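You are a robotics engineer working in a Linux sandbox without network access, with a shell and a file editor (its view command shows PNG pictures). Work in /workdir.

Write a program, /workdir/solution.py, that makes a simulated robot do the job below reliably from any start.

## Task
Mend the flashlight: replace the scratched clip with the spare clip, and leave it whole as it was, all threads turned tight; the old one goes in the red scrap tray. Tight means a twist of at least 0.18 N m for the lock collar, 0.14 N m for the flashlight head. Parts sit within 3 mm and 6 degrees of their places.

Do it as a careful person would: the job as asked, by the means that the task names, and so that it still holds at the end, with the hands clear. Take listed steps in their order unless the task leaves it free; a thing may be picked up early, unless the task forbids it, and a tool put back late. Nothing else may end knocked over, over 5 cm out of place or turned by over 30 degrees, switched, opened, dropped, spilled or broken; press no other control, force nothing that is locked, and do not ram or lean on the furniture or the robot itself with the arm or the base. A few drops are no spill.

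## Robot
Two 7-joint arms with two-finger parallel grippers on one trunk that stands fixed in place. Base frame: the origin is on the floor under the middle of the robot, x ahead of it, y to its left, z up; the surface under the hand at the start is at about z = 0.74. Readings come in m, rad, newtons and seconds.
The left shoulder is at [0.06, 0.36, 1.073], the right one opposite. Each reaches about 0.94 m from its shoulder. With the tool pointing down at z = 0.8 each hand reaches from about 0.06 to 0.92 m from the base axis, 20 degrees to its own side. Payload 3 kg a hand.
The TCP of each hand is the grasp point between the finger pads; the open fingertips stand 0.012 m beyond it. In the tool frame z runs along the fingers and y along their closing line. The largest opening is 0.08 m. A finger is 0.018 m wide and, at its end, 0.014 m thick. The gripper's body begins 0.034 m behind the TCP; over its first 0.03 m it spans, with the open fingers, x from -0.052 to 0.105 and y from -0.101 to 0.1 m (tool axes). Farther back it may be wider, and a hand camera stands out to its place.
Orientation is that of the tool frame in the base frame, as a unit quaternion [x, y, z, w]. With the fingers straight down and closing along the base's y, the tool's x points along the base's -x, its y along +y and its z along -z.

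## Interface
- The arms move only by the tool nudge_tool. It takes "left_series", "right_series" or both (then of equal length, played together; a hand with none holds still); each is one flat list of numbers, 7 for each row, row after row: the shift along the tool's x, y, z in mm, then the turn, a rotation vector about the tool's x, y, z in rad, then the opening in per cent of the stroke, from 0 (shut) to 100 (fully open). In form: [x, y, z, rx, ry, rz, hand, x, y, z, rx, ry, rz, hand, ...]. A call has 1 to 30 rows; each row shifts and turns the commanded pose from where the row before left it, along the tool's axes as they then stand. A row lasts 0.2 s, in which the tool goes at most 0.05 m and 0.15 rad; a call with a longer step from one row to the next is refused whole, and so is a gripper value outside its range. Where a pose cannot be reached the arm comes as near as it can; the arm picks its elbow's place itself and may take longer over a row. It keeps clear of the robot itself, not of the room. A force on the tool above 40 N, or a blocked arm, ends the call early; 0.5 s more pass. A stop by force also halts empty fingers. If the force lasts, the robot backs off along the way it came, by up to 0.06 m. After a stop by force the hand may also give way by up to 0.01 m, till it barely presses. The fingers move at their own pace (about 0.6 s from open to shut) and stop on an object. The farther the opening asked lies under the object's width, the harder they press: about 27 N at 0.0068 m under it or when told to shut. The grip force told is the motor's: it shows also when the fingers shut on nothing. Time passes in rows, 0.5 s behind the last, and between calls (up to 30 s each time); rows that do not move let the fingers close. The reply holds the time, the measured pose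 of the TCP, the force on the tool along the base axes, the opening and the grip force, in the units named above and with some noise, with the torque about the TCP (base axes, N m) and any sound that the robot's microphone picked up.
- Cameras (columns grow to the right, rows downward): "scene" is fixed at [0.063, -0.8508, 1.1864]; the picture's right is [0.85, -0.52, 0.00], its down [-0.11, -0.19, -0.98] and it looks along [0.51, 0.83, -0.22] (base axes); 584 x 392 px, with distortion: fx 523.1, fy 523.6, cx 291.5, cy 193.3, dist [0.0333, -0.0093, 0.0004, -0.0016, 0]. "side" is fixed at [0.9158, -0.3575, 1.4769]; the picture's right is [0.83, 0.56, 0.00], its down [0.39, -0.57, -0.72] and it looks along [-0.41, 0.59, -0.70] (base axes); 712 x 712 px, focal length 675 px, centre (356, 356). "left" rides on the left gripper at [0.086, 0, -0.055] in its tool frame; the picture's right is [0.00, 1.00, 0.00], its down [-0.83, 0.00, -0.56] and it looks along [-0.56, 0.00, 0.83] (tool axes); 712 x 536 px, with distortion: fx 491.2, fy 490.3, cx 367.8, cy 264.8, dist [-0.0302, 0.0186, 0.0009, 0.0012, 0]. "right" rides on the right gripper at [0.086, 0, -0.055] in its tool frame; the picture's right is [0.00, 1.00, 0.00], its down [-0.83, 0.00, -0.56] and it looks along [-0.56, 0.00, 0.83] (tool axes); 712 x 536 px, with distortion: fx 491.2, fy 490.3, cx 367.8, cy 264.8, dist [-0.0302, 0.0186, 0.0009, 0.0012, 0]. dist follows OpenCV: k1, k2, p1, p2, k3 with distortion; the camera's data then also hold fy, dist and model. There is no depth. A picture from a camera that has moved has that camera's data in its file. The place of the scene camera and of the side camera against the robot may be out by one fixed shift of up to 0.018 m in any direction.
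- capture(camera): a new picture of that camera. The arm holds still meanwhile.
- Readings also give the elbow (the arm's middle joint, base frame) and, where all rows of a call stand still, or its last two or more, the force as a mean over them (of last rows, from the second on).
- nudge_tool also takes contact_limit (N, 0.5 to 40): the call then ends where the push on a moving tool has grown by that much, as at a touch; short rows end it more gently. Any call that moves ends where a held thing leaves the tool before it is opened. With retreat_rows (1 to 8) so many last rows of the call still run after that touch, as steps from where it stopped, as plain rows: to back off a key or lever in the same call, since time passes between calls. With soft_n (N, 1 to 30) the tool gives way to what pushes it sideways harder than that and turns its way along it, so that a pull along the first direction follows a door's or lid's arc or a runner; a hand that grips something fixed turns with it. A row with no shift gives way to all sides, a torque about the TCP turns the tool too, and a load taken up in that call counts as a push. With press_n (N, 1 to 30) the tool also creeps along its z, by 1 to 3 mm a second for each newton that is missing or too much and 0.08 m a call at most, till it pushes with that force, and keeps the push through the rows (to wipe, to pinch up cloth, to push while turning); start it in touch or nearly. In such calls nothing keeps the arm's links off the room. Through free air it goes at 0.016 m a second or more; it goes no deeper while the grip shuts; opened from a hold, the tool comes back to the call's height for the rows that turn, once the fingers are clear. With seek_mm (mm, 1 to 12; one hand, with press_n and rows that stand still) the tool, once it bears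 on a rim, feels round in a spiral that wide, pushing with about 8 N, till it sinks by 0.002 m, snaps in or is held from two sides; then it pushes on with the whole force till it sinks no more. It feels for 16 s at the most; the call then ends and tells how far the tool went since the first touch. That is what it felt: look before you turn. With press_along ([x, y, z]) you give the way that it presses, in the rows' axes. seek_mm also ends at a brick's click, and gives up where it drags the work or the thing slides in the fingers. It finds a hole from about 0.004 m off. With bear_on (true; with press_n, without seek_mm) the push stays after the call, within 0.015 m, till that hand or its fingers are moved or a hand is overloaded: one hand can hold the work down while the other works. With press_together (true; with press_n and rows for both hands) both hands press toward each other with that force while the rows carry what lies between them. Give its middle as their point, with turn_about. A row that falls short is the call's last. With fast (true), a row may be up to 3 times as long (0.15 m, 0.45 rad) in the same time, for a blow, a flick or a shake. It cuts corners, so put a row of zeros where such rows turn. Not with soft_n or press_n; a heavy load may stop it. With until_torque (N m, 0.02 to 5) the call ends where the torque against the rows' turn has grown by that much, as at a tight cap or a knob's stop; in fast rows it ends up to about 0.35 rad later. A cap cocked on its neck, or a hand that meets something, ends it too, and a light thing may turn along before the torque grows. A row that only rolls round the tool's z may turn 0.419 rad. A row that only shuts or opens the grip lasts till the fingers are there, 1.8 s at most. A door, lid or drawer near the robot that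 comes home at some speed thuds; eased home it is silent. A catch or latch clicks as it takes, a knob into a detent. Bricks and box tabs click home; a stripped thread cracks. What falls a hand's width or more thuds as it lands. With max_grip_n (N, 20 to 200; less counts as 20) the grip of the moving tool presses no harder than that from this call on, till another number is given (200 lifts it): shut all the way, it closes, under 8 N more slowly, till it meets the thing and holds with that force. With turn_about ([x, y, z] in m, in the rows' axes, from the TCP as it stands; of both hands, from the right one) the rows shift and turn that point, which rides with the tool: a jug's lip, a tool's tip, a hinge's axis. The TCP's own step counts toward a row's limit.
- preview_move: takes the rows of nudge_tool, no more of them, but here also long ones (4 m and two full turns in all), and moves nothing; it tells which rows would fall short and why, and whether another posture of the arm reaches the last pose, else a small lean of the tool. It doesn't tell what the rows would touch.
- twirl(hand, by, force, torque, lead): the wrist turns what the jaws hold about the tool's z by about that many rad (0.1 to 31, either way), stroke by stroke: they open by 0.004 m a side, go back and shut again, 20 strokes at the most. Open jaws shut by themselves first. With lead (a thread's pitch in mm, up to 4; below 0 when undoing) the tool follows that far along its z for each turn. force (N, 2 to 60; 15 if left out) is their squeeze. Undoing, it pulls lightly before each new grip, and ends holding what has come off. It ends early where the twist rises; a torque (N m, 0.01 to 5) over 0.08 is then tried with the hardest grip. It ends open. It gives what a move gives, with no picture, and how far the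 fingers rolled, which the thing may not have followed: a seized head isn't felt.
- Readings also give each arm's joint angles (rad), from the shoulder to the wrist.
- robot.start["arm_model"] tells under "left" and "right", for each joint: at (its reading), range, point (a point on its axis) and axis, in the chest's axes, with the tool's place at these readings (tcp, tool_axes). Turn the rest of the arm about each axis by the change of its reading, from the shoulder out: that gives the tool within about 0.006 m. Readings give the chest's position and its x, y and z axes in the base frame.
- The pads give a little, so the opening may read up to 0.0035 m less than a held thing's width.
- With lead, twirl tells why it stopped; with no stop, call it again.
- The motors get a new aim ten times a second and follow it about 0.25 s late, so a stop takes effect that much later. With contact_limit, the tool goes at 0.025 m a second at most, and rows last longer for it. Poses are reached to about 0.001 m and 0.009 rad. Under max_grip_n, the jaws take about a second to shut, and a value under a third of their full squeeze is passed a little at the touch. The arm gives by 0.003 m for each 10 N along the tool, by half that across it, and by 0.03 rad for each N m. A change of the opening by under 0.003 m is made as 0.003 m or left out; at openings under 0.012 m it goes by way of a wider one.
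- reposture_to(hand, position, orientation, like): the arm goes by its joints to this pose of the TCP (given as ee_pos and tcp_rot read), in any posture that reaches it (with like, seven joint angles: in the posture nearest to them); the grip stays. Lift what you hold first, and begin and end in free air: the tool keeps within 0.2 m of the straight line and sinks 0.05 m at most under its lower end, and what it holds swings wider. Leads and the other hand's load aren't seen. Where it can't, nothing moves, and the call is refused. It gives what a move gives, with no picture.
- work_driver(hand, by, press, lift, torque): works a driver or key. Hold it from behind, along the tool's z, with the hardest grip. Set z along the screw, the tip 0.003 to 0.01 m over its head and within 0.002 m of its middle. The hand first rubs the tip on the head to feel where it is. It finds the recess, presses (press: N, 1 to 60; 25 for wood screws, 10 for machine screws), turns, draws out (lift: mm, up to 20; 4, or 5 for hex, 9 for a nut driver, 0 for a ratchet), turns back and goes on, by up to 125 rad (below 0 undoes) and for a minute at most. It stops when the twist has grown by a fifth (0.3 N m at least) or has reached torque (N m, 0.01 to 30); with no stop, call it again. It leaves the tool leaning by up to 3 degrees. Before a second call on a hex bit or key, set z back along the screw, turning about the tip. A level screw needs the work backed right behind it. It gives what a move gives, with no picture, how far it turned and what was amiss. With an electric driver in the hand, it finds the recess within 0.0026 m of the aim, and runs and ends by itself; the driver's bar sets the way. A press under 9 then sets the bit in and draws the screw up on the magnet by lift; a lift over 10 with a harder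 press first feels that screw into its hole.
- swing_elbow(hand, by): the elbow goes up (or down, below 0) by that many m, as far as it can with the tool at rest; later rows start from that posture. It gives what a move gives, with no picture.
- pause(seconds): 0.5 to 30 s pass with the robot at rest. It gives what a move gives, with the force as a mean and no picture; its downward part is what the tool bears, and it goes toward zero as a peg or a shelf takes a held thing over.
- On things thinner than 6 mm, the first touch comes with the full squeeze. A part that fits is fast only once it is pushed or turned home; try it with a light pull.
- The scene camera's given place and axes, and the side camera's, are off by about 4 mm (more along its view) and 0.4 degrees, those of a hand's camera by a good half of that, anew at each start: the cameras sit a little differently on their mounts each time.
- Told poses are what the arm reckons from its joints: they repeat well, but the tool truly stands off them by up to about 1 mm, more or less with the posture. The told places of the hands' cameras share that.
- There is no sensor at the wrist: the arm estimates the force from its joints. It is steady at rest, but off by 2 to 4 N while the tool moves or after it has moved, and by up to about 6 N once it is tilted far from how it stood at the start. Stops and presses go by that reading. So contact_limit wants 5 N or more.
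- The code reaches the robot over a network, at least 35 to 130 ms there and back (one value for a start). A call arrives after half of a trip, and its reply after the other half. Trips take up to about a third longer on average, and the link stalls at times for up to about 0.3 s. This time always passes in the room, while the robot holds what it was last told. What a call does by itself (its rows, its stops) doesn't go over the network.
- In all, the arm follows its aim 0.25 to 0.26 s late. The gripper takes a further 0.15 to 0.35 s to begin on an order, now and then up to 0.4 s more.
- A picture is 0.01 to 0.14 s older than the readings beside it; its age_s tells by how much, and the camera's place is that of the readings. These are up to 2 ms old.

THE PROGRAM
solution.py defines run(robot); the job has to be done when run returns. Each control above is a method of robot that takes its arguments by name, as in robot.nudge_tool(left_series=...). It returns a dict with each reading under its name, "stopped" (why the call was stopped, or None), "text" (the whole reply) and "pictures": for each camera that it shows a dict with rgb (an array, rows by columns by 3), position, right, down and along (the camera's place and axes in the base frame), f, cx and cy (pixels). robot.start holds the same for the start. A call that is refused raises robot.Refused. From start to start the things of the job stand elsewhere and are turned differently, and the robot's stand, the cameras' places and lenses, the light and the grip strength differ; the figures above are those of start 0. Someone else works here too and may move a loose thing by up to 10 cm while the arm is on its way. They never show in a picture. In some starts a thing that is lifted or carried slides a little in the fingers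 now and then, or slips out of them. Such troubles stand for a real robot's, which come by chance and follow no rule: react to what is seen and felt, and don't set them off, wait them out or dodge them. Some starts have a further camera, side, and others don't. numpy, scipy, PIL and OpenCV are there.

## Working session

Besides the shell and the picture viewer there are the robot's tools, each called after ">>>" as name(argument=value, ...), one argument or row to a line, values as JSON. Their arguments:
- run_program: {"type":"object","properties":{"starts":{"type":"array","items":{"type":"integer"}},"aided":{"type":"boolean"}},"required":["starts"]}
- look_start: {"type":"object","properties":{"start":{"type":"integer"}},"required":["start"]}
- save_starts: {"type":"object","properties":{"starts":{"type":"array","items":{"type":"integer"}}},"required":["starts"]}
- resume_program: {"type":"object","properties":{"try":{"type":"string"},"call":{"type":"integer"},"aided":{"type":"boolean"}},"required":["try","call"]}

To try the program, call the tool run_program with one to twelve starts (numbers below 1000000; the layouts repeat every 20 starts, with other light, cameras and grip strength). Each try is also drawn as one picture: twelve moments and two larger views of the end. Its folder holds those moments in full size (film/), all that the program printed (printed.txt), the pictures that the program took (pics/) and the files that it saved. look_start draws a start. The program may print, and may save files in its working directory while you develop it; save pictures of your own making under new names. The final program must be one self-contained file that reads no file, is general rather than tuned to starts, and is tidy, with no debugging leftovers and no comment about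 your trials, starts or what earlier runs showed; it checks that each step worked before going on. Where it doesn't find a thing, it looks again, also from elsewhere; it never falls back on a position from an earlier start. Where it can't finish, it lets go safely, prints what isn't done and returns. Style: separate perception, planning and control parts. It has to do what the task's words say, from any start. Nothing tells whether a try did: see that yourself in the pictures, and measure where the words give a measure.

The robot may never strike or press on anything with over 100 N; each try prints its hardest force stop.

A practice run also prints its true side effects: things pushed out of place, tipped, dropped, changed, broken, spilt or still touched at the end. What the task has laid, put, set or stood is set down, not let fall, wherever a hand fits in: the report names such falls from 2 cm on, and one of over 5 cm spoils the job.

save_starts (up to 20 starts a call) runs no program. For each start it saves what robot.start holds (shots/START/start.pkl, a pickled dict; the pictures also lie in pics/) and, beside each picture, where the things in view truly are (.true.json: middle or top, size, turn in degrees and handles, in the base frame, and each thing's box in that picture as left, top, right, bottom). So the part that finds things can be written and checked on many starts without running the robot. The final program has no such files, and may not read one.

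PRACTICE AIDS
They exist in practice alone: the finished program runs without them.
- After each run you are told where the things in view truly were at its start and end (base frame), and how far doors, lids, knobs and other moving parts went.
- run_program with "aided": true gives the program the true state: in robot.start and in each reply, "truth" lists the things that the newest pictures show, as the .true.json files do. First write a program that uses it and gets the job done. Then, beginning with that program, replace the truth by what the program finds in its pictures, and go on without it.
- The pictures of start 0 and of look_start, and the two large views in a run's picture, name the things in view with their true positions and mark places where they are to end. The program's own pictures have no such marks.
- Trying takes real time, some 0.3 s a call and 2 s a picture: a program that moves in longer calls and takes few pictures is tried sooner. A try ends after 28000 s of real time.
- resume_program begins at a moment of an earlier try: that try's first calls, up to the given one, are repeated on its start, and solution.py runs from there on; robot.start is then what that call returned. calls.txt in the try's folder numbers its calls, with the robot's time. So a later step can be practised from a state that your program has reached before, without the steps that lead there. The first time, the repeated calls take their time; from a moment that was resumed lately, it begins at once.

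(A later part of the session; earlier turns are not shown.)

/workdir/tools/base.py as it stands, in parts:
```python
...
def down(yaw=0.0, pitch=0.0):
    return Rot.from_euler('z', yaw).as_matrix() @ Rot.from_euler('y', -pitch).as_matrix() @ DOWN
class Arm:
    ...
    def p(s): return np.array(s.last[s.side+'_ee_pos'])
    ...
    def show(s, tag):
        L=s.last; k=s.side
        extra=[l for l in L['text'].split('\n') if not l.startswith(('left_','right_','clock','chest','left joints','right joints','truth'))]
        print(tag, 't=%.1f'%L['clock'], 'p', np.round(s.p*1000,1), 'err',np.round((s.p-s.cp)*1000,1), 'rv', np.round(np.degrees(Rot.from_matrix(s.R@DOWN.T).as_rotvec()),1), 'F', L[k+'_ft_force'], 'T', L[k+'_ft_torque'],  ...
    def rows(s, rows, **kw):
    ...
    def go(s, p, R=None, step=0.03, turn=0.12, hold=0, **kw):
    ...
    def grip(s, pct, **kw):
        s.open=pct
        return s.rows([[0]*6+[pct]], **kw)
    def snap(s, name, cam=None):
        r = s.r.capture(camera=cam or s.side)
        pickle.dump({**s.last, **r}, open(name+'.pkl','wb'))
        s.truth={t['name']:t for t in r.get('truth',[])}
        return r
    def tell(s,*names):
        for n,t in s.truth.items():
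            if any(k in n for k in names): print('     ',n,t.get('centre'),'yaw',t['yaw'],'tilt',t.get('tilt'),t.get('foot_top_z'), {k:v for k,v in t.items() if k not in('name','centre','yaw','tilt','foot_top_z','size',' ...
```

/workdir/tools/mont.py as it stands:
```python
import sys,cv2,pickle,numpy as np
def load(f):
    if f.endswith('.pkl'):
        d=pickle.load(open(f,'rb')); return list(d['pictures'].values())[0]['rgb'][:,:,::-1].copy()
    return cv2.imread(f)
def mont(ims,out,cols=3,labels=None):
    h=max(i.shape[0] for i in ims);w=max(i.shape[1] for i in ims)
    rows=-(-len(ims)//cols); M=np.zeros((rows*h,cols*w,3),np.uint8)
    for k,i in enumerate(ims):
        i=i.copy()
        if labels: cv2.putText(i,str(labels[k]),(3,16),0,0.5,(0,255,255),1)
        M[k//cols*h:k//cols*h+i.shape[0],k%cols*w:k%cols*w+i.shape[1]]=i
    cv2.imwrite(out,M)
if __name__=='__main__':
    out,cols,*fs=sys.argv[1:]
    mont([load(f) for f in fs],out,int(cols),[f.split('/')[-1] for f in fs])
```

>>> run_program(
  starts=[0],
  aided=true,
)

```text
start 0: the program ran to its end; ended at 88 s after 62 calls; force stops 0; side effects: none; picture: runs/006_start0/film.png
truly, at the start (base frame, m): flashlight barrel middle [0.705, 0.17, 0.809], turned -90.0 degrees; spare clip middle [0.731, 0.042, 0.79], turned -112.0 degrees; grip ring middle [0.705, 0.17, 0.853], turned -90.0 degrees; lanyard ring middle [0.705, 0.165, 0.86], turned -90.0 degrees; lamp module middle [0.705, 0.17, 0.879], turned -90.0 degrees; lock collar middle [0.705, 0.17, 0.871], turned -90.0 degrees; flashlight head middle [0.705, 0.17, 0.887], turned -90.0 degrees; scratched clip middle [0.703, 0.17, 0.819], turned -90.0 degrees; red scrap tray top [0.61, 0.02, 0.744], turned -90.0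 degrees; scrap tray middle [0.61, 0.02, 0.752], turned -90.0 degrees; clip peg middle [0.733, 0.041, 0.781], turned -112.0 degrees; plinth middle [0.83, -0.225, 0.754], turned -97.0 degrees
truly, at the end (base frame, m): flashlight barrel middle [0.705, 0.17, 0.809], turned -89.0 degrees; spare clip middle [0.731, 0.042, 0.79], turned -112.0 degrees; grip ring middle [0.705, 0.17, 0.853], turned -89.0 degrees; lanyard ring middle [0.705, 0.165, 0.86], turned -89.0 degrees; lamp module middle [0.685, 0.289, 0.756], turned 0.0 degrees; lock collar middle [0.685, 0.289, 0.748], turned 0.0 degrees; flashlight head middle [0.685, 0.289, 0.765], turned 0.0 degrees; scratched clip middle [0.703, 0.17, 0.819], turned -89.0 degrees; red scrap tray top [0.61, 0.02, 0.744], turned -90.0 degrees; clip peg middle [0.733, 0.041, 0.781], turned -112.0 degrees; scrap tray middle [0.61, 0.02, 0.752], turned -90.0 degrees; leaflet middle [0.911, 0.063, 0.873], turned -91.0 degrees; plinth middle [0.83, -0.225, 0.754], turned -97.0 degrees
t t=40.5 p [704.6 169.9 897.3] err [-0.4 -0.1 -0.7] rv [-0.1  0.  90.1] F [-0.3, -1.0, -3.1] T [0.18, -0.2, 0.01] gap 0.0389 26.9 stop None 
      flashlight barrel [0.705, 0.17, 0.814] yaw -89.0 tilt 0 [0.751, 0.877] 
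      lock collar [0.705, 0.17, 0.879] yaw -90.0 tilt 0 [0.87, 0.887] 
turned 4 t=49.2 p [705.2 170.1 892.5] err [0.2 0.1 0. ] rv [-0.3 -0.1 90. ] F [0.0, -0.3, -1.0] T [0.02, -0.02, -0.13] gap 0.0389 27.4 stop None 
   lift t=50.2 p [705.3 170.  898.7] err [ 0.3 -0.   0.2] rv [-0.1  0.  89.8] F [-0.8, -0.9, -4.3] T [0.09, -0.26, -0.27] gap 0.0389 27.1 stop None 
      flashlight barrel [0.705, 0.17, 0.816] yaw -89.0 tilt 0 [0.753, 0.879] 
      lock collar [0.705, 0.17, 0.881] yaw 90.0 tilt 0 [0.872, 0.889] 
turned 5 t=58.4 p [704.6 170.1 893.8] err [-0.4  0.1  0.8] rv [-0.1  0.  90.1] F [0.9, -1.7, -0.5] T [0.13, 0.1, -0.1] gap 0.0389 27.0 stop None 
   lift t=59.3 p [704.4 170.2 899.2] err [-0.6  0.2  0.2] rv [-0.1  0.  90. ] F [0.3, -1.4, -2.3] T [0.13, -0.07, -0.17] gap 0.0389 26.6 stop None 
      flashlight barrel [0.705, 0.17, 0.815] yaw -89.0 tilt 0 [0.751, 0.878] 
      lock collar [0.705, 0.17, 0.88] yaw -90.0 tilt 0 [0.871, 0.888] 
turned 6 t=67.4 p [704.9 169.9 894.3] err [-0.1 -0.1  0.8] rv [ 0.  -0.1 90.2] F [0.2, -0.9, 0.2] T [0.13, 0.09, -0.21] gap 0.0389 26.9 stop None 
   lift t=68.4 p [704.7 169.7 900.5] err [-0.3 -0.3  1. ] rv [ 0.  0. 90.] F [0.0, -0.5, 0.3] T [-0.01, -0.18, -0.15] gap 0.0389 27.0 stop None 
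      flashlight barrel [0.705, 0.17, 0.809] yaw -89.0 tilt 0 [0.746, 0.872] 
      lock collar [0.705, 0.17, 0.881] yaw 90.0 tilt 0 [0.872, 0.889] 
      lamp module [0.705, 0.17, 0.918] yaw 0.0 tilt 0 [0.902, 0.933] 
      lock collar [0.705, 0.17, 0.91] yaw 0.0 tilt 0 [0.901, 0.919] 
      flashlight head [0.705, 0.17, 0.926] yaw 0.0 tilt 0 [0.913, 0.94] 
down t=77.3 p [685.4 288.9 768.4] err [0. 0. 0.] rv [0.  0.  0.1] F [1.1, -0.7, 0.5] T [0.15, 0.05, -0.06] gap 0.0389 27.0 stop stopped in row 1 (left hand): the force on the tool changed by as much as was asked; the commanded pose now lies on the row's line, as far along as the tool got ["stopped in row 1 (left hand): the force on the tool changed by as much as was asked; the commanded pose now lies on the row's line, as far along as the tool got"]
      lamp module [0.685, 0.289, 0.756] yaw 0.0 tilt 0 [0.741, 0.771] 
      lock collar [0.685, 0.289, 0.748] yaw 0.0 tilt 0 [0.74, 0.757] 
      flashlight head [0.685, 0.289, 0.765] yaw 0.0 tilt 0 [0.751, 0.778]
```

```bash
cd /workdir; d=$(ls -d runs/* | tail -1); cut -c1-170 $d/printed.txt | head -40;  python3 tools/mont.py view/m.png 2 $d/{off1,parked,open0,open90}.pkl; tail -3 $d/calls.txt
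```

```text
turned 0 t=9.4 p [705.1 169.8 889.7] err [ 0.1 -0.2 -0.8] rv [-0.1  0.  90. ] F [0.4, -0.8, -0.9] T [0.07, -0.04, -0.19] gap 0.0389 27.2 stop None 
   lift t=10.4 p [705.2 169.9 896.8] err [ 0.2 -0.1  0.3] rv [-0.1 -0.1 90. ] F [0.6, -1.0, -2.8] T [0.09, -0.04, -0.16] gap 0.0389 26.8 stop None 
      flashlight barrel [0.705, 0.17, 0.816] yaw -89.0 tilt 0 [0.753, 0.879] 
      lock collar [0.705, 0.17, 0.879] yaw 90.0 tilt 0 [0.87, 0.887] 
turned 1 t=20.1 p [704.6 169.9 890.7] err [-0.4 -0.1 -0.3] rv [-0.1  0.  89.8] F [0.4, -0.1, -0.1] T [-0.03, 0.03, -0.26] gap 0.0389 27.2 stop None 
   lift t=21.8 p [704.8 170.3 896.5] err [-0.2  0.3 -0.5] rv [-0.3  0.1 89.8] F [-0.6, -0.3, -1.5] T [0.04, -0.14, -0.08] gap 0.0389 26.9 stop None 
      flashlight barrel [0.705, 0.17, 0.815] yaw -89.0 tilt 0 [0.752, 0.878] 
      lock collar [0.705, 0.17, 0.878] yaw -91.0 tilt 0 [0.87, 0.887] 
turned 2 t=30.2 p [704.9 170.1 891.5] err [-0.1  0.1  0. ] rv [ 0.  -0.1 90.1] F [3.0, 0.3, 0.5] T [0.13, 0.29, -0.11] gap 0.0389 27.0 stop None 
   lift t=31.2 p [704.6 170.  896.6] err [-0.4 -0.  -0.9] rv [ 0.  -0.1 90. ] F [1.4, -1.8, -2.1] T [0.11, 0.12, -0.15] gap 0.0389 26.8 stop None 
      flashlight barrel [0.705, 0.17, 0.814] yaw -89.0 tilt 0 [0.751, 0.877] 
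      lock collar [0.705, 0.17, 0.878] yaw 90.0 tilt 0 [0.87, 0.887] 
turned 3 t=39.5 p [705.  170.5 892.2] err [0.  0.5 0.2] rv [-0.1  0.1 90.2] F [-0.5, -1.7, 1.1] T [-0.01, -0.08, -0.13] gap 0.0389 27.1 stop None 
   lift t=40.5 p [704.6 169.9 897.3] err [-0.4 -0.1 -0.7] rv [-0.1  0.  90.1] F [-0.3, -1.0, -3.1] T [0.18, -0.2, 0.01] gap 0.0389 26.9 stop None 
      flashlight barrel [0.705, 0.17, 0.814] yaw -89.0 tilt 0 [0.751, 0.877] 
      lock collar [0.705, 0.17, 0.879] yaw -90.0 tilt 0 [0.87, 0.887] 
turned 4 t=49.2 p [705.2 170.1 892.5] err [0.2 0.1 0. ] rv [-0.3 -0.1 90. ] F [0.0, -0.3, -1.0] T [0.02, -0.02, -0.13] gap 0.0389 27.4 stop None 
   lift t=50.2 p [705.3 170.  898.7] err [ 0.3 -0.   0.2] rv [-0.1  0.  89.8] F [-0.8, -0.9, -4.3] T [0.09, -0.26, -0.27] gap 0.0389 27.1 stop None 
      flashlight barrel [0.705, 0.17, 0.816] yaw -89.0 tilt 0 [0.753, 0.879] 
      lock collar [0.705, 0.17, 0.881] yaw 90.0 tilt 0 [0.872, 0.889] 
turned 5 t=58.4 p [704.6 170.1 893.8] err [-0.4  0.1  0.8] rv [-0.1  0.  90.1] F [0.9, -1.7, -0.5] T [0.13, 0.1, -0.1] gap 0.0389 27.0 stop None 
   lift t=59.3 p [704.4 170.2 899.2] err [-0.6  0.2  0.2] rv [-0.1  0.  90. ] F [0.3, -1.4, -2.3] T [0.13, -0.07, -0.17] gap 0.0389 26.6 stop None 
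      flashlight barrel [0.705, 0.17, 0.815] yaw -89.0 tilt 0 [0.751, 0.878] 
      lock collar [0.705, 0.17, 0.88] yaw -90.0 tilt 0 [0.871, 0.888] 
turned 6 t=67.4 p [704.9 169.9 894.3] err [-0.1 -0.1  0.8] rv [ 0.  -0.1 90.2] F [0.2, -0.9, 0.2] T [0.13, 0.09, -0.21] gap 0.0389 26.9 stop None 
   lift t=68.4 p [704.7 169.7 900.5] err [-0.3 -0.3  1. ] rv [ 0.  0. 90.] F [0.0, -0.5, 0.3] T [-0.01, -0.18, -0.15] gap 0.0389 27.0 stop None 
      flashlight barrel [0.705, 0.17, 0.809] yaw -89.0 tilt 0 [0.746, 0.872] 
      lock collar [0.705, 0.17, 0.881] yaw 90.0 tilt 0 [0.872, 0.889] 
      lamp module [0.705, 0.17, 0.918] yaw 0.0 tilt 0 [0.902, 0.933] 
      lock collar [0.705, 0.17, 0.91] yaw 0.0 tilt 0 [0.901, 0.919] 
      flashlight head [0.705, 0.17, 0.926] yaw 0.0 tilt 0 [0.913, 0.94] 
down t=77.3 p [685.4 288.9 768.4] err [0. 0. 0.] rv [0.  0.  0.1] F [1.1, -0.7, 0.5] T [0.15, 0.05, -0.06] gap 0.0389 27.0 stop stopped in row 1 (left hand): the force on
      lamp module [0.685, 0.289, 0.756] yaw 0.0 tilt 0 [0.741, 0.771] 
      lock collar [0.685, 0.289, 0.748] yaw 0.0 tilt 0 [0.74, 0.757] 
      flashlight head [0.685, 0.289, 0.765] yaw 0.0 tilt 0 [0.751, 0.778] 
60 85.0 s capture
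61 88.3 s nudge_tool
62 88.4 s capture
```

View /workdir/view/m.png

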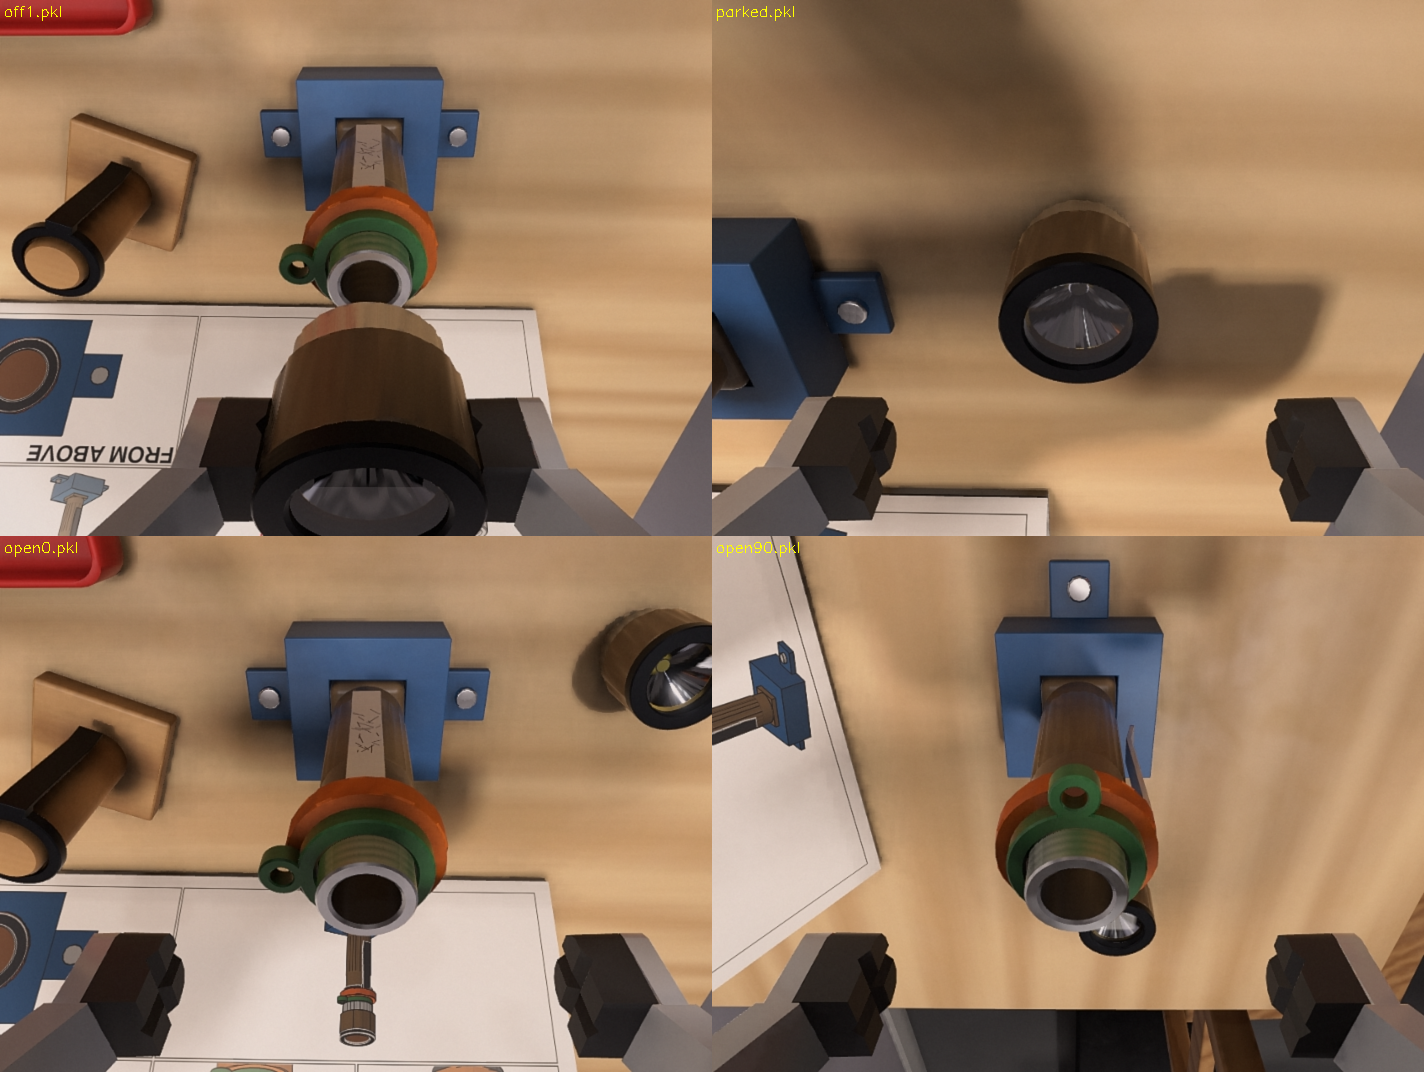

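```bash
cd /workdir; cat > tools/e1.py <<'E'
def run(robot):
    f=np.array([0.705,0.17,0.0])
    a=Arm(robot,'left')
    Z=lambda p,z: np.array([p[0],p[1],z])
    P1=f+[-0.10,0.15,0]; P2=f+[-0.16,0.07,0]
    # green
    a.grip(60); a.go(Z(f,0.8705),down(np.pi/2),step=0.015); a.snap('g0'); a.grip(0); a.show('green'); a.snap('g1')
    a.go(Z(f,0.905),step=0.015); a.snap('g2'); a.tell('lanyard','grip ring')
    a.go(Z(P1,0.905)); a.go(Z(P1,0.765)); a.snap('g3'); a.go(Z(P1,0.745),contact_limit=6); a.show('down')
    a.grip(60); a.go(Z(P1,0.80)); a.snap('g4'); a.tell('lanyard')
    a.go(Z(P1,0.92)); a.go(Z(f,0.92),down(0)); a.go(Z(f,0.895)); a.grip(75); a.snap('o0')
    a.go(Z(f,0.861),step=0.015); a.grip(0); a.show('orange'); a.snap('o1')
    a.go(Z(f,0.905),step=0.015); a.snap('o2'); a.tell('grip ring','scratched')
    a.go(Z(P2,0.905)); a.go(Z(P2,0.765)); a.go(Z(P2,0.745),contact_limit=6); a.show('down')
    a.grip(75); a.go(Z(P2,0.80)); a.snap('o4'); a.tell('grip ring')
    a.go(Z(P2,0.92)); a.go(Z(f,0.92),down(0)); a.go(Z(f,0.895)); a.grip(65); a.snap('c0')
    a.go(Z(f,0.852),step=0.015); a.grip(0); a.show('clip'); a.snap('c1')
    a.go(Z(f,0.90),step=0.01); a.show('up'); a.snap('c2'); a.tell('barrel','scratched')
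    a.go(Z(f,0.945),step=0.01); a.snap('c3'); a.tell('barrel','scratched')
    t=np.array([0.61,0.02,0])
    a.go(Z(t,0.945)); a.go(Z(t,0.83)); a.snap('c4')
E
cat tools/base.py tools/e1.py > solution.py; sed -i "s/, extra or '')/, [e for e in extra if not e.startswith('stopped')] or '')/; s/'stop', L\['stopped'\]/'stop', (L['stopped'] or '')[:70]/" tools/base.py; cat tools/base.py tools/e1.py > solution.py
```

```text
(no output)
```

>>> resume_program(
  try="006_start0",
  call=61,
  aided=true,
)

```text
start 0: the program ran to its end; ended at 135 s after 45 calls; force stops 0; side effects: old clip is still touched; picture: runs/007_start0/film.png
truly, at the start (base frame, m): flashlight barrel middle [0.705, 0.17, 0.809], turned -90.0 degrees; spare clip middle [0.731, 0.042, 0.79], turned -112.0 degrees; grip ring middle [0.705, 0.17, 0.853], turned -90.0 degrees; lanyard ring middle [0.705, 0.165, 0.86], turned -90.0 degrees; lamp module middle [0.705, 0.17, 0.879], turned -90.0 degrees; lock collar middle [0.705, 0.17, 0.871], turned -90.0 degrees; flashlight head middle [0.705, 0.17, 0.887], turned -90.0 degrees; scratched clip middle [0.703, 0.17, 0.819], turned -90.0 degrees; red scrap tray top [0.61, 0.02, 0.744], turned -90.0 degrees; scrap tray middle [0.61, 0.02, 0.752], turned -90.0 degrees; clip peg middle [0.733, 0.041, 0.781], turned -112.0 degrees; plinth middle [0.83, -0.225, 0.754], turned -97.0 degrees
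truly, at the end (base frame, m): flashlight barrel middle [0.705, 0.17, 0.809], turned -89.0 degrees; spare clip middle [0.731, 0.042, 0.79], turned -112.0 degrees; grip ring middle [0.545, 0.24, 0.744], turned -89.0 degrees; lanyard ring middle [0.606, 0.315, 0.743], turned -89.0 degrees; lamp module middle [0.685, 0.289, 0.756], turned 0.0 degrees; lock collar middle [0.685, 0.289, 0.748], turned 0.0 degrees; flashlight head middle [0.685, 0.289, 0.765], turned 0.0 degrees; scratched clip middle [0.608, 0.02, 0.797], turned -89.0 degrees; red scrap tray top [0.61, 0.02, 0.744], turned -90.0 degrees; scrap tray middle [0.61, 0.02, 0.752], turned -90.0 degrees; clip peg middle [0.733, 0.041, 0.781], turned -112.0 degrees; leaflet middle [0.911, 0.063, 0.873], turned -91.0 degrees; plinth middle [0.83, -0.225, 0.754], turned -97.0 degrees; plinth middle [0.815, -0.295, 0.754], turned -86.0 degrees; plinth middle [0.915, -0.225, 0.754], turned -88.0 degrees; plinth middle [0.895, -0.295, 0.754], turned -81.0 degrees
green t=92.3 p [705.  169.9 871. ] err [-0.  -0.1  0.5] rv [ 0.3  0.1 89.8] F [-0.5, -0.9, 0.1] T [0.09, 0.02, 0.09] gap 0.0325 27.0 stop  
      grip ring [0.705, 0.17, 0.853] yaw -89.0 tilt 0 [0.849, 0.857] 
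      lanyard ring [0.705, 0.165, 0.894] yaw -89.0 tilt 0 [0.891, 0.897] 
down t=98.7 p [605.7 320.2 753.7] err [0. 0. 0.] rv [ 0.3  0.1 89.8] F [-0.1, -1.5, -0.4] T [0.17, -0.11, -0.04] gap 0.0325 26.9 stop stopped in row 1 (left hand): the force on the tool changed by as much 
      lanyard ring [0.606, 0.315, 0.743] yaw -89.0 tilt 0 [0.74, 0.746] 
orange t=110.5 p [704.7 169.6 861.1] err [-0.3 -0.4  0.1] rv [ 0.  -0.1  0. ] F [0.9, -0.8, 0.7] T [0.14, 0.1, -0.07] gap 0.0421 26.9 stop  
      grip ring [0.705, 0.17, 0.897] yaw -89.0 tilt 0 [0.893, 0.901] 
      scratched clip [0.703, 0.17, 0.819] yaw -89.0 tilt 0 [0.789, 0.849] 
down t=116.7 p [544.5 240.4 752.3] err [0. 0. 0.] rv [ 0.  -0.1  0. ] F [-0.9, 0.0, 0.6] T [0.0, -0.08, 0.03] gap 0.0421 27.2 stop stopped in row 1 (left hand): the force on the tool changed by as much 
      grip ring [0.545, 0.24, 0.744] yaw -89.0 tilt 0 [0.74, 0.748] 
clip t=126.9 p [705.3 169.8 852.1] err [ 0.3 -0.2  0.1] rv [ 0.  -0.1  0. ] F [0.8, -2.2, 1.1] T [0.26, 0.04, -0.1] gap 0.0341 26.6 stop  
up t=128.6 p [705.1 169.6 900.7] err [ 0.1 -0.4  0.7] rv [ 0.  -0.1  0. ] F [-0.6, -1.4, -1.5] T [0.17, -0.2, -0.13] gap 0.0341 26.7 stop  
      flashlight barrel [0.705, 0.17, 0.809] yaw -89.0 tilt 0 [0.746, 0.872] 
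      scratched clip [0.703, 0.169, 0.868] yaw -89.0 tilt 0 [0.838, 0.898] 
      flashlight barrel [0.705, 0.17, 0.809] yaw -89.0 tilt 0 [0.746, 0.872] 
      scratched clip [0.703, 0.169, 0.912] yaw -89.0 tilt 0 [0.882, 0.942]
```

```bash
cd /workdir; d=$(ls -d runs/* | tail -1); cut -c1-170 $d/printed.txt | head -8;  python3 tools/mont.py view/m.png 3 $d/{g1,g2,g4,o0,o2,o4,c0,c2,c4}.pkl; tail -1 $d/calls.txt
```

```text
green t=92.3 p [705.  169.9 871. ] err [-0.  -0.1  0.5] rv [ 0.3  0.1 89.8] F [-0.5, -0.9, 0.1] T [0.09, 0.02, 0.09] gap 0.0325 27.0 stop  
      grip ring [0.705, 0.17, 0.853] yaw -89.0 tilt 0 [0.849, 0.857] 
      lanyard ring [0.705, 0.165, 0.894] yaw -89.0 tilt 0 [0.891, 0.897] 
down t=98.7 p [605.7 320.2 753.7] err [0. 0. 0.] rv [ 0.3  0.1 89.8] F [-0.1, -1.5, -0.4] T [0.17, -0.11, -0.04] gap 0.0325 26.9 stop stopped in row 1 (left hand): the fo
      lanyard ring [0.606, 0.315, 0.743] yaw -89.0 tilt 0 [0.74, 0.746] 
orange t=110.5 p [704.7 169.6 861.1] err [-0.3 -0.4  0.1] rv [ 0.  -0.1  0. ] F [0.9, -0.8, 0.7] T [0.14, 0.1, -0.07] gap 0.0421 26.9 stop  
      grip ring [0.705, 0.17, 0.897] yaw -89.0 tilt 0 [0.893, 0.901] 
      scratched clip [0.703, 0.17, 0.819] yaw -89.0 tilt 0 [0.789, 0.849] 
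106 135.0 s capture
```

View /workdir/view/m.png

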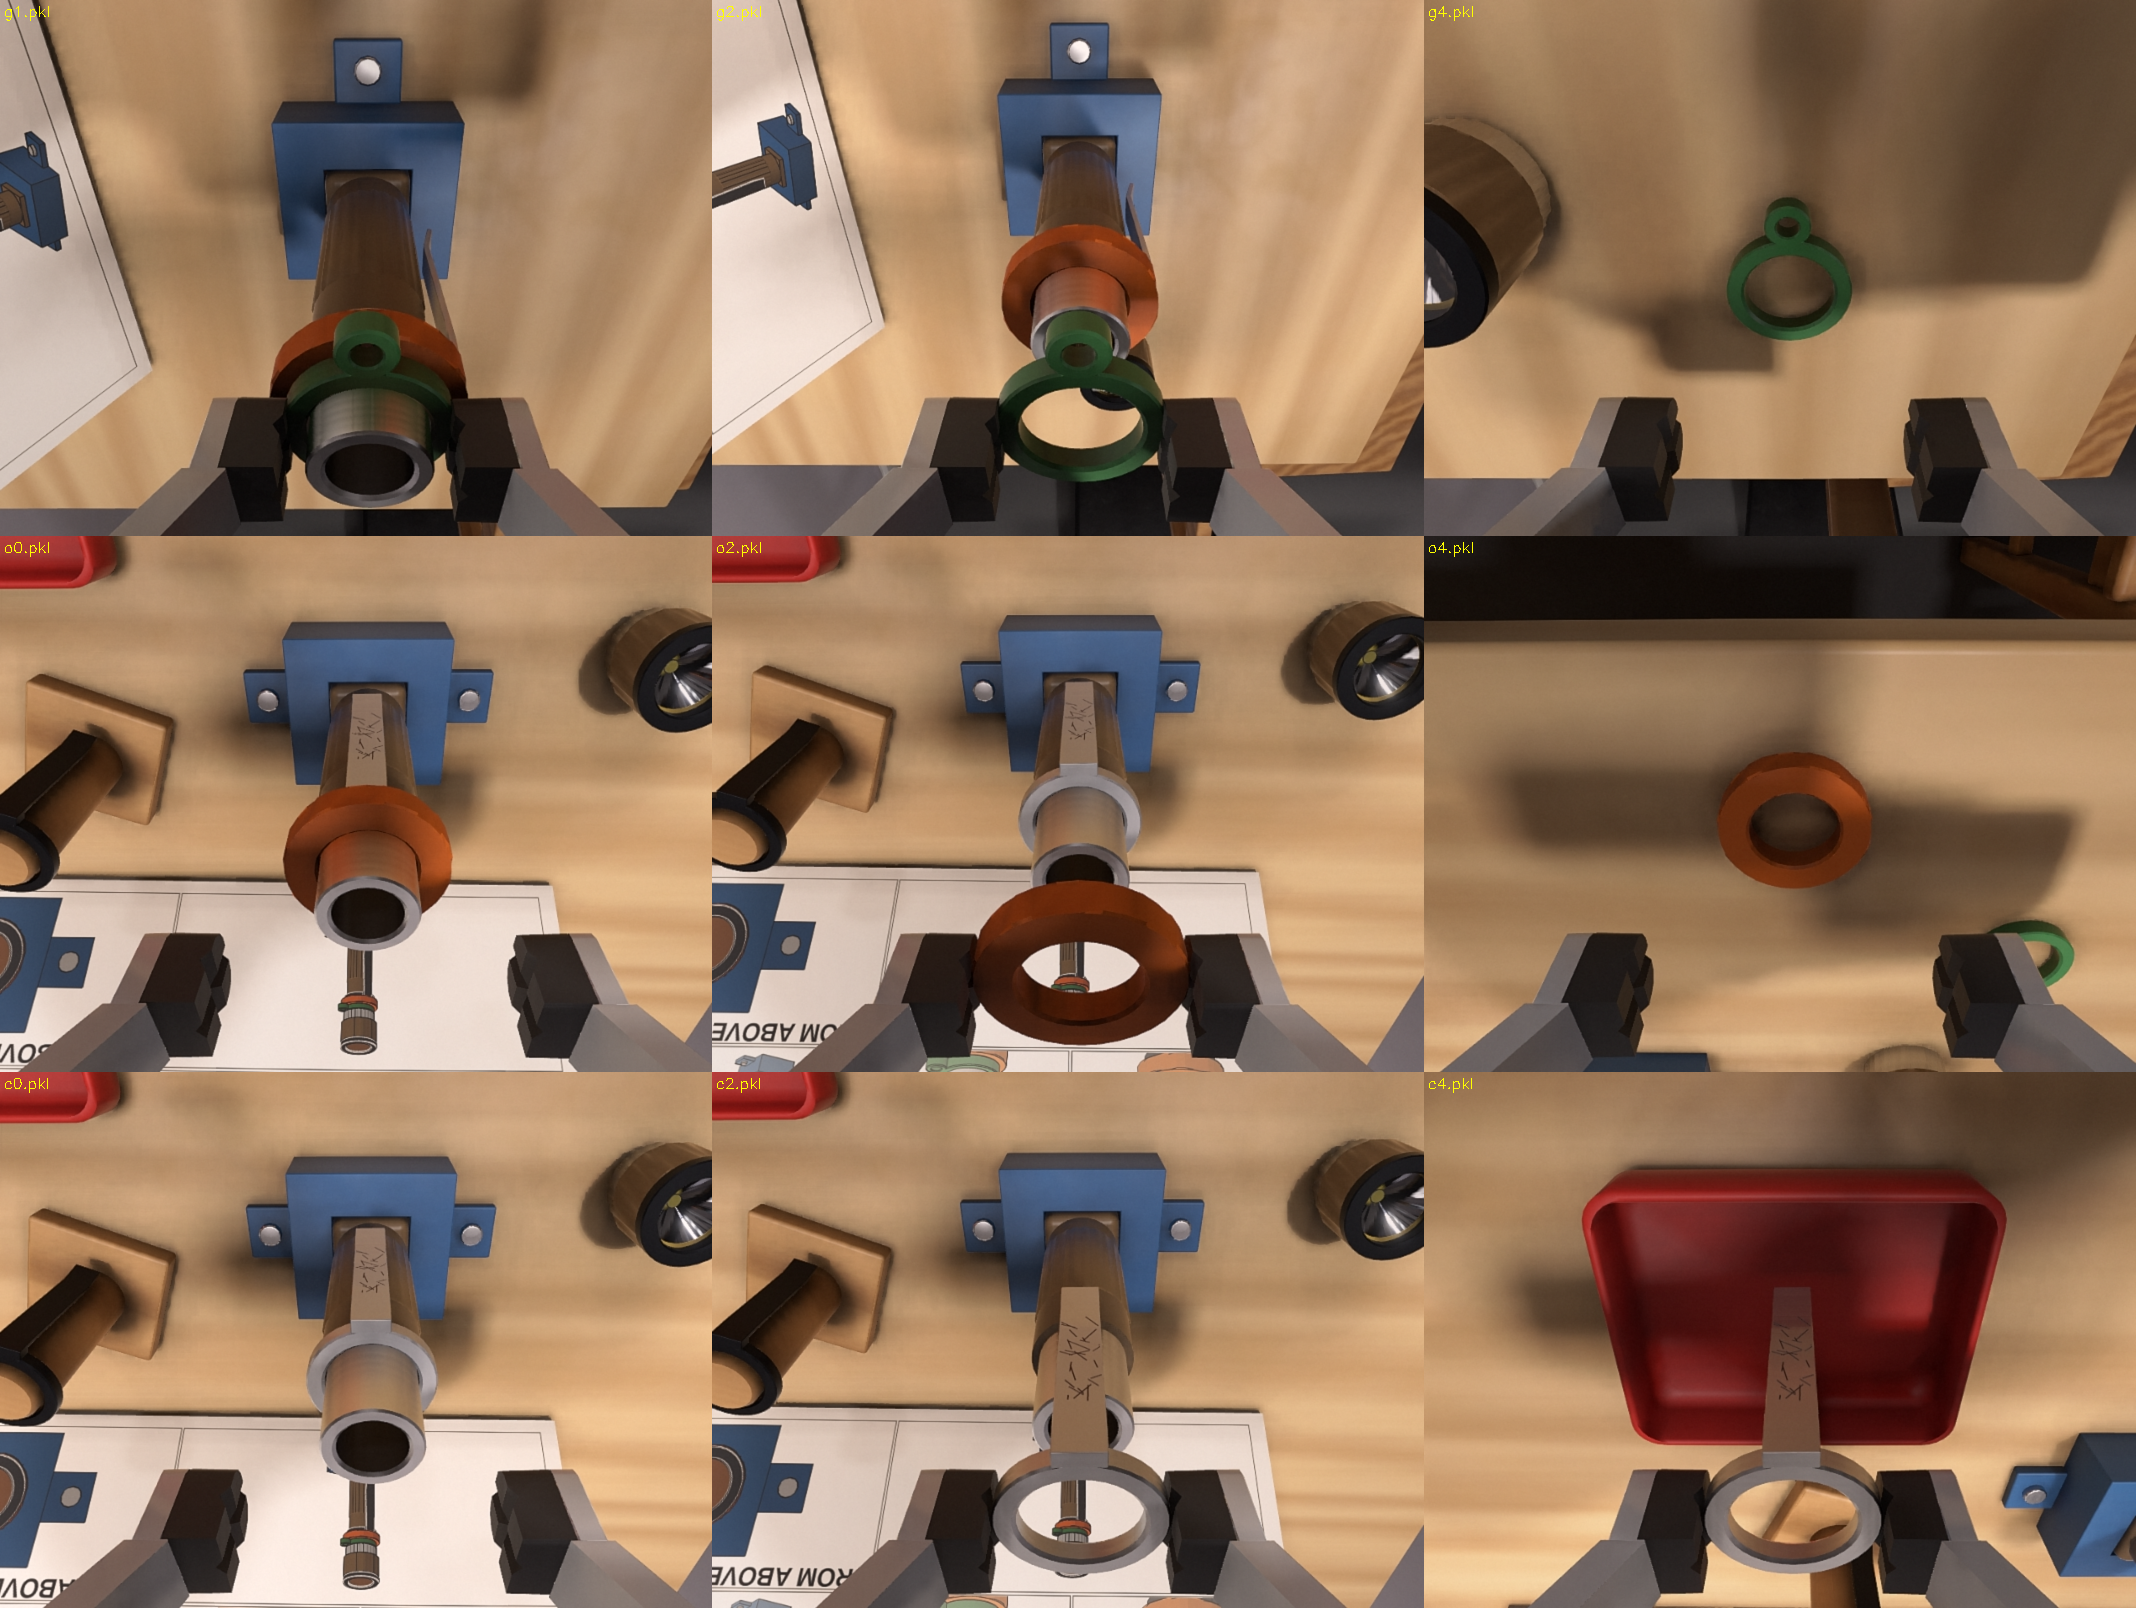

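```bash
cd /workdir; ls runs; cat > tools/e1.py <<'E'
def run(robot):
    f=np.array([0.705,0.17,0.0])
    a=Arm(robot,'left')
    Z=lambda p,z: np.array([p[0],p[1],z])
    P1=np.array([0.6057,0.3202]); P2=np.array([0.5445,0.2404]); P0=np.array([0.6854,0.2889])
    t=np.array([0.61,0.02,0])
    a.go(Z(t+[0.02,0,0],0.82),down(0,-0.6)); a.snap('t0'); a.tell('scratched')
    a.go(Z(t+[0.02,0,0],0.76),contact_limit=6); a.show('tray');a.snap('t1'); a.tell('scratched')
    a.grip(60); a.go(a.cp+[0,0,0.04]); a.snap('t2'); a.tell('scratched')
    a.go(Z(t,0.92),down(0))
    g=np.array([0.733,0.041]); R=down(np.radians(-22),0.2)
    a.go(Z(g,0.92),R); a.grip(65); a.go(Z(g,0.86)); a.snap('s0'); a.go(Z(g,0.825),step=0.015); a.grip(0); a.show('spare'); a.snap('s1')
    a.go(Z(g,0.90),step=0.015); a.snap('s2'); a.tell('spare','peg')
    a.go(Z(g,0.95)); a.go(Z(f,0.95),down(0,0.2)); a.snap('s3'); a.tell('spare')
    a.go(Z(f,0.895),step=0.01,contact_limit=6); a.show('pre'); a.snap('s4'); a.tell('spare')
    a.go(Z(f,0.84),step=0.01,contact_limit=6); a.show('seat'); a.snap('s5'); a.tell('spare')
    a.grip(60); a.go(Z(f,0.90),down(0)); a.snap('s6'); a.tell('spare')
    a.grip(75); a.go(Z(P2,0.92)); a.go(Z(P2,0.77)); a.go(Z(P2,0.745),contact_limit=6); a.show('table'); a.go(a.cp+[0,0,0.001]); a.grip(0); a.show('orange')
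    a.go(Z(P2,0.90)); a.go(Z(f,0.90)); a.snap('r0');a.go(Z(f,0.85),step=0.01,contact_limit=6); a.show('seat')
    a.grip(70); a.go(Z(f,0.90)); a.snap('r1'); a.tell('grip ring')
    a.grip(60); a.go(Z(P1,0.92),down(np.pi/2)); a.go(Z(P1,0.77)); a.go(Z(P1,0.7535)); a.grip(0); a.show('green')
    a.go(Z(P1,0.90)); a.go(Z(f,0.90)); a.snap('r2');a.go(Z(f,0.85),step=0.01,contact_limit=6); a.show('seat')
    a.grip(60); a.go(Z(f,0.90)); a.snap('r3'); a.tell('lanyard')
    a.grip(75); a.go(Z(P0,0.92),down(0)); a.go(Z(P0,0.7684)); a.grip(0); a.show('unit')
    a.go(Z(P0,0.92)); a.go(Z(f,0.92),down(np.pi/2)); a.snap('u0'); a.go(Z(f,0.885),step=0.01,contact_limit=6); a.show('seat'); a.snap('u1'); a.tell('collar')
E
cat tools/base.py tools/e1.py > solution.py
```

```text
002_start3
003_start0
004_start0
005_start0
005_start1
005_start2
005_start20
005_start4
005_start40
005_start5
005_start6
006_start0
007_start0
```

>>> resume_program(
  try="007_start0",
  call=105,
  aided=true,
)

```text
start 0: the program ran to its end; ended at 214 s after 61 calls; force stops 0; side effects: light head is still touched; picture: runs/008_start0/film.png
truly, at the start (base frame, m): flashlight barrel middle [0.705, 0.17, 0.809], turned -90.0 degrees; spare clip middle [0.731, 0.042, 0.79], turned -112.0 degrees; grip ring middle [0.705, 0.17, 0.853], turned -90.0 degrees; lanyard ring middle [0.705, 0.165, 0.86], turned -90.0 degrees; lamp module middle [0.705, 0.17, 0.879], turned -90.0 degrees; lock collar middle [0.705, 0.17, 0.871], turned -90.0 degrees; flashlight head middle [0.705, 0.17, 0.887], turned -90.0 degrees; scratched clip middle [0.703, 0.17, 0.819], turned -90.0 degrees; red scrap tray top [0.61, 0.02, 0.744], turned -90.0 degrees; scrap tray middle [0.61, 0.02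, 0.752], turned -90.0 degrees; clip peg middle [0.733, 0.041, 0.781], turned -112.0 degrees; plinth middle [0.83, -0.225, 0.754], turned -97.0 degrees
truly, at the end (base frame, m): flashlight barrel middle [0.705, 0.17, 0.809], turned -90.0 degrees; spare clip middle [0.703, 0.171, 0.819], turned -92.0 degrees; grip ring middle [0.705, 0.171, 0.853], turned -90.0 degrees; lanyard ring middle [0.705, 0.166, 0.86], turned -90.0 degrees; lamp module middle [0.705, 0.17, 0.882], turned 89.0 degrees; lock collar middle [0.705, 0.17, 0.874], turned 90.0 degrees; flashlight head middle [0.705, 0.17, 0.89], turned 90.0 degrees; scratched clip middle [0.603, 0.02, 0.746], turned -89.0 degrees; red scrap tray top [0.609, 0.02, 0.744], turned -90.0 degrees; clip peg middle [0.733, 0.041, 0.781], turned -112.0 degrees; scrap tray middle [0.609, 0.02, 0.752], turned -90.0 degrees; leaflet middle [0.911, 0.063, 0.873], turned -91.0 degrees; plinth middle [0.83, -0.225, 0.754], turned -97.0 degrees
02, 0.746] yaw -89.0 tilt 57 [0.714, 0.778] 
      scratched clip [0.603, 0.02, 0.746] yaw -89.0 tilt 57 [0.714, 0.778] 
spare t=151.4 p [732.2  41.5 824.7] err [-0.8  0.5 -0.3] rv [ -2.3 -11.4 -21.9] F [0.3, -0.8, 1.5] T [0.3, -0.04, -0.09] gap 0.0341 27.4 stop  
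      spare clip [0.732, 0.042, 0.865] yaw -112.0 tilt 0 [0.836, 0.895] 
      clip peg [0.733, 0.041, 0.781] yaw -112.0 tilt 0 [0.74, 0.823] 
      spare clip [0.704, 0.17, 0.915] yaw -90.0 tilt 0 [0.885, 0.945] 
pre t=160.3 p [704.9 171.  894.8] err [-0.1  1.  -0.2] rv [  0.  -11.1   0.1] F [-0.1, -0.7, 0.3] T [0.09, -0.02, -0.06] gap 0.0341 26.8 stop  
      spare clip [0.704, 0.171, 0.86] yaw -90.0 tilt 0 [0.83, 0.89] 
seat t=163.1 p [705.  170.3 853.5] err [0. 0. 0.] rv [  0.  -11.1   0.1] F [0.9, -0.7, -0.3] T [0.02, 0.05, 0.11] gap 0.0341 26.9 stop stopped in row 6 (left hand): the force on the tool changed by as much 
      spare clip [0.704, 0.17, 0.819] yaw -90.0 tilt 0 [0.789, 0.849] 
      spare clip [0.704, 0.17, 0.819] yaw -90.0 tilt 0 [0.789, 0.849] 
table t=171.3 p [545.1 239.7 752.3] err [0. 0. 0.] rv [ 0.  -0.2  0. ] F [-1.7, -1.3, 2.0] T [0.07, -0.14, -0.1] gap 0.0601 0.2 stop stopped in row 1 (left hand): the force on the tool changed by as much 
orange t=173.8 p [545.1 240.8 753.4] err [0.  1.1 0.1] rv [ 0.  -0.2  0. ] F [-0.2, -0.7, 0.7] T [-0.03, -0.03, -0.16] gap 0.0421 27.4 stop  
seat t=179.6 p [704.9 170.8 861.7] err [0. 0. 0.] rv [ 0.  -0.1  0. ] F [0.0, -1.3, 0.3] T [0.13, 0.01, -0.11] gap 0.0422 26.8 stop stopped in row 6 (left hand): the force on the tool changed by as much 
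      grip ring [0.705, 0.171, 0.853] yaw -89.0 tilt 0 [0.849, 0.857] 
green t=190.5 p [606.1 319.7 753.3] err [ 0.4 -0.5 -0.2] rv [-0.1 -0.1 90. ] F [0.3, -1.6, 1.2] T [0.16, -0.06, -0.14] gap 0.0325 26.9 stop  
seat t=196.2 p [705.3 169.4 870. ] err [0. 0. 0.] rv [-0.3 -0.1 89.8] F [1.0, -1.6, 1.2] T [0.02, -0.01, -0.03] gap 0.0325 26.6 stop stopped in row 4 (left hand): the force on the tool changed by as much 
      lanyard ring [0.705, 0.164, 0.86] yaw -90.0 tilt 0 [0.857, 0.863] 
unit t=206.4 p [684.2 289.6 768. ] err [-1.2  0.7 -0.4] rv [0.2 0.2 0.1] F [-0.3, -0.8, -0.4] T [-0.04, -0.02, -0.14] gap 0.0389 27.0 stop  
seat t=213.7 p [704.8 169.9 893.8] err [0. 0. 0.] rv [ 0.1  0.4 89.8] F [0.8, -1.8, 0.2] T [0.05, -0.01, -0.01] gap 0.0389 27.3 stop stopped in row 4 (left hand): the force on the tool changed by as much 
      lock collar [0.705, 0.17, 0.874] yaw 90.0 tilt 0 [0.866, 0.883]
```

```bash
cd /workdir; d=$(ls -d runs/* | tail -1); cut -c1-170 $d/printed.txt | head -12;  python3 tools/mont.py view/m.png 3 $d/{t2,s0,s2,s4,s6,u0}.pkl; tail -1 $d/calls.txt
```

```text
      scratched clip [0.609, 0.02, 0.795] yaw -89.0 tilt 35 [0.76, 0.83] 
tray t=140.1 p [629.7  19.6 763.9] err [0. 0. 0.] rv [ 0.  34.6 -0.1] F [0.5, -1.1, 0.2] T [-0.07, -0.02, -0.11] gap 0.0341 27.3 stop stopped in row 2 (left hand): the fo
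      scratched clip [0.603, 0.02, 0.746] yaw -89.0 tilt 57 [0.714, 0.778] 
      scratched clip [0.603, 0.02, 0.746] yaw -89.0 tilt 57 [0.714, 0.778] 
spare t=151.4 p [732.2  41.5 824.7] err [-0.8  0.5 -0.3] rv [ -2.3 -11.4 -21.9] F [0.3, -0.8, 1.5] T [0.3, -0.04, -0.09] gap 0.0341 27.4 stop  
      spare clip [0.732, 0.042, 0.865] yaw -112.0 tilt 0 [0.836, 0.895] 
      clip peg [0.733, 0.041, 0.781] yaw -112.0 tilt 0 [0.74, 0.823] 
      spare clip [0.704, 0.17, 0.915] yaw -90.0 tilt 0 [0.885, 0.945] 
pre t=160.3 p [704.9 171.  894.8] err [-0.1  1.  -0.2] rv [  0.  -11.1   0.1] F [-0.1, -0.7, 0.3] T [0.09, -0.02, -0.06] gap 0.0341 26.8 stop  
      spare clip [0.704, 0.171, 0.86] yaw -90.0 tilt 0 [0.83, 0.89] 
seat t=163.1 p [705.  170.3 853.5] err [0. 0. 0.] rv [  0.  -11.1   0.1] F [0.9, -0.7, -0.3] T [0.02, 0.05, 0.11] gap 0.0341 26.9 stop stopped in row 6 (left hand): the f
      spare clip [0.704, 0.17, 0.819] yaw -90.0 tilt 0 [0.789, 0.849] 
166 213.8 s capture
```

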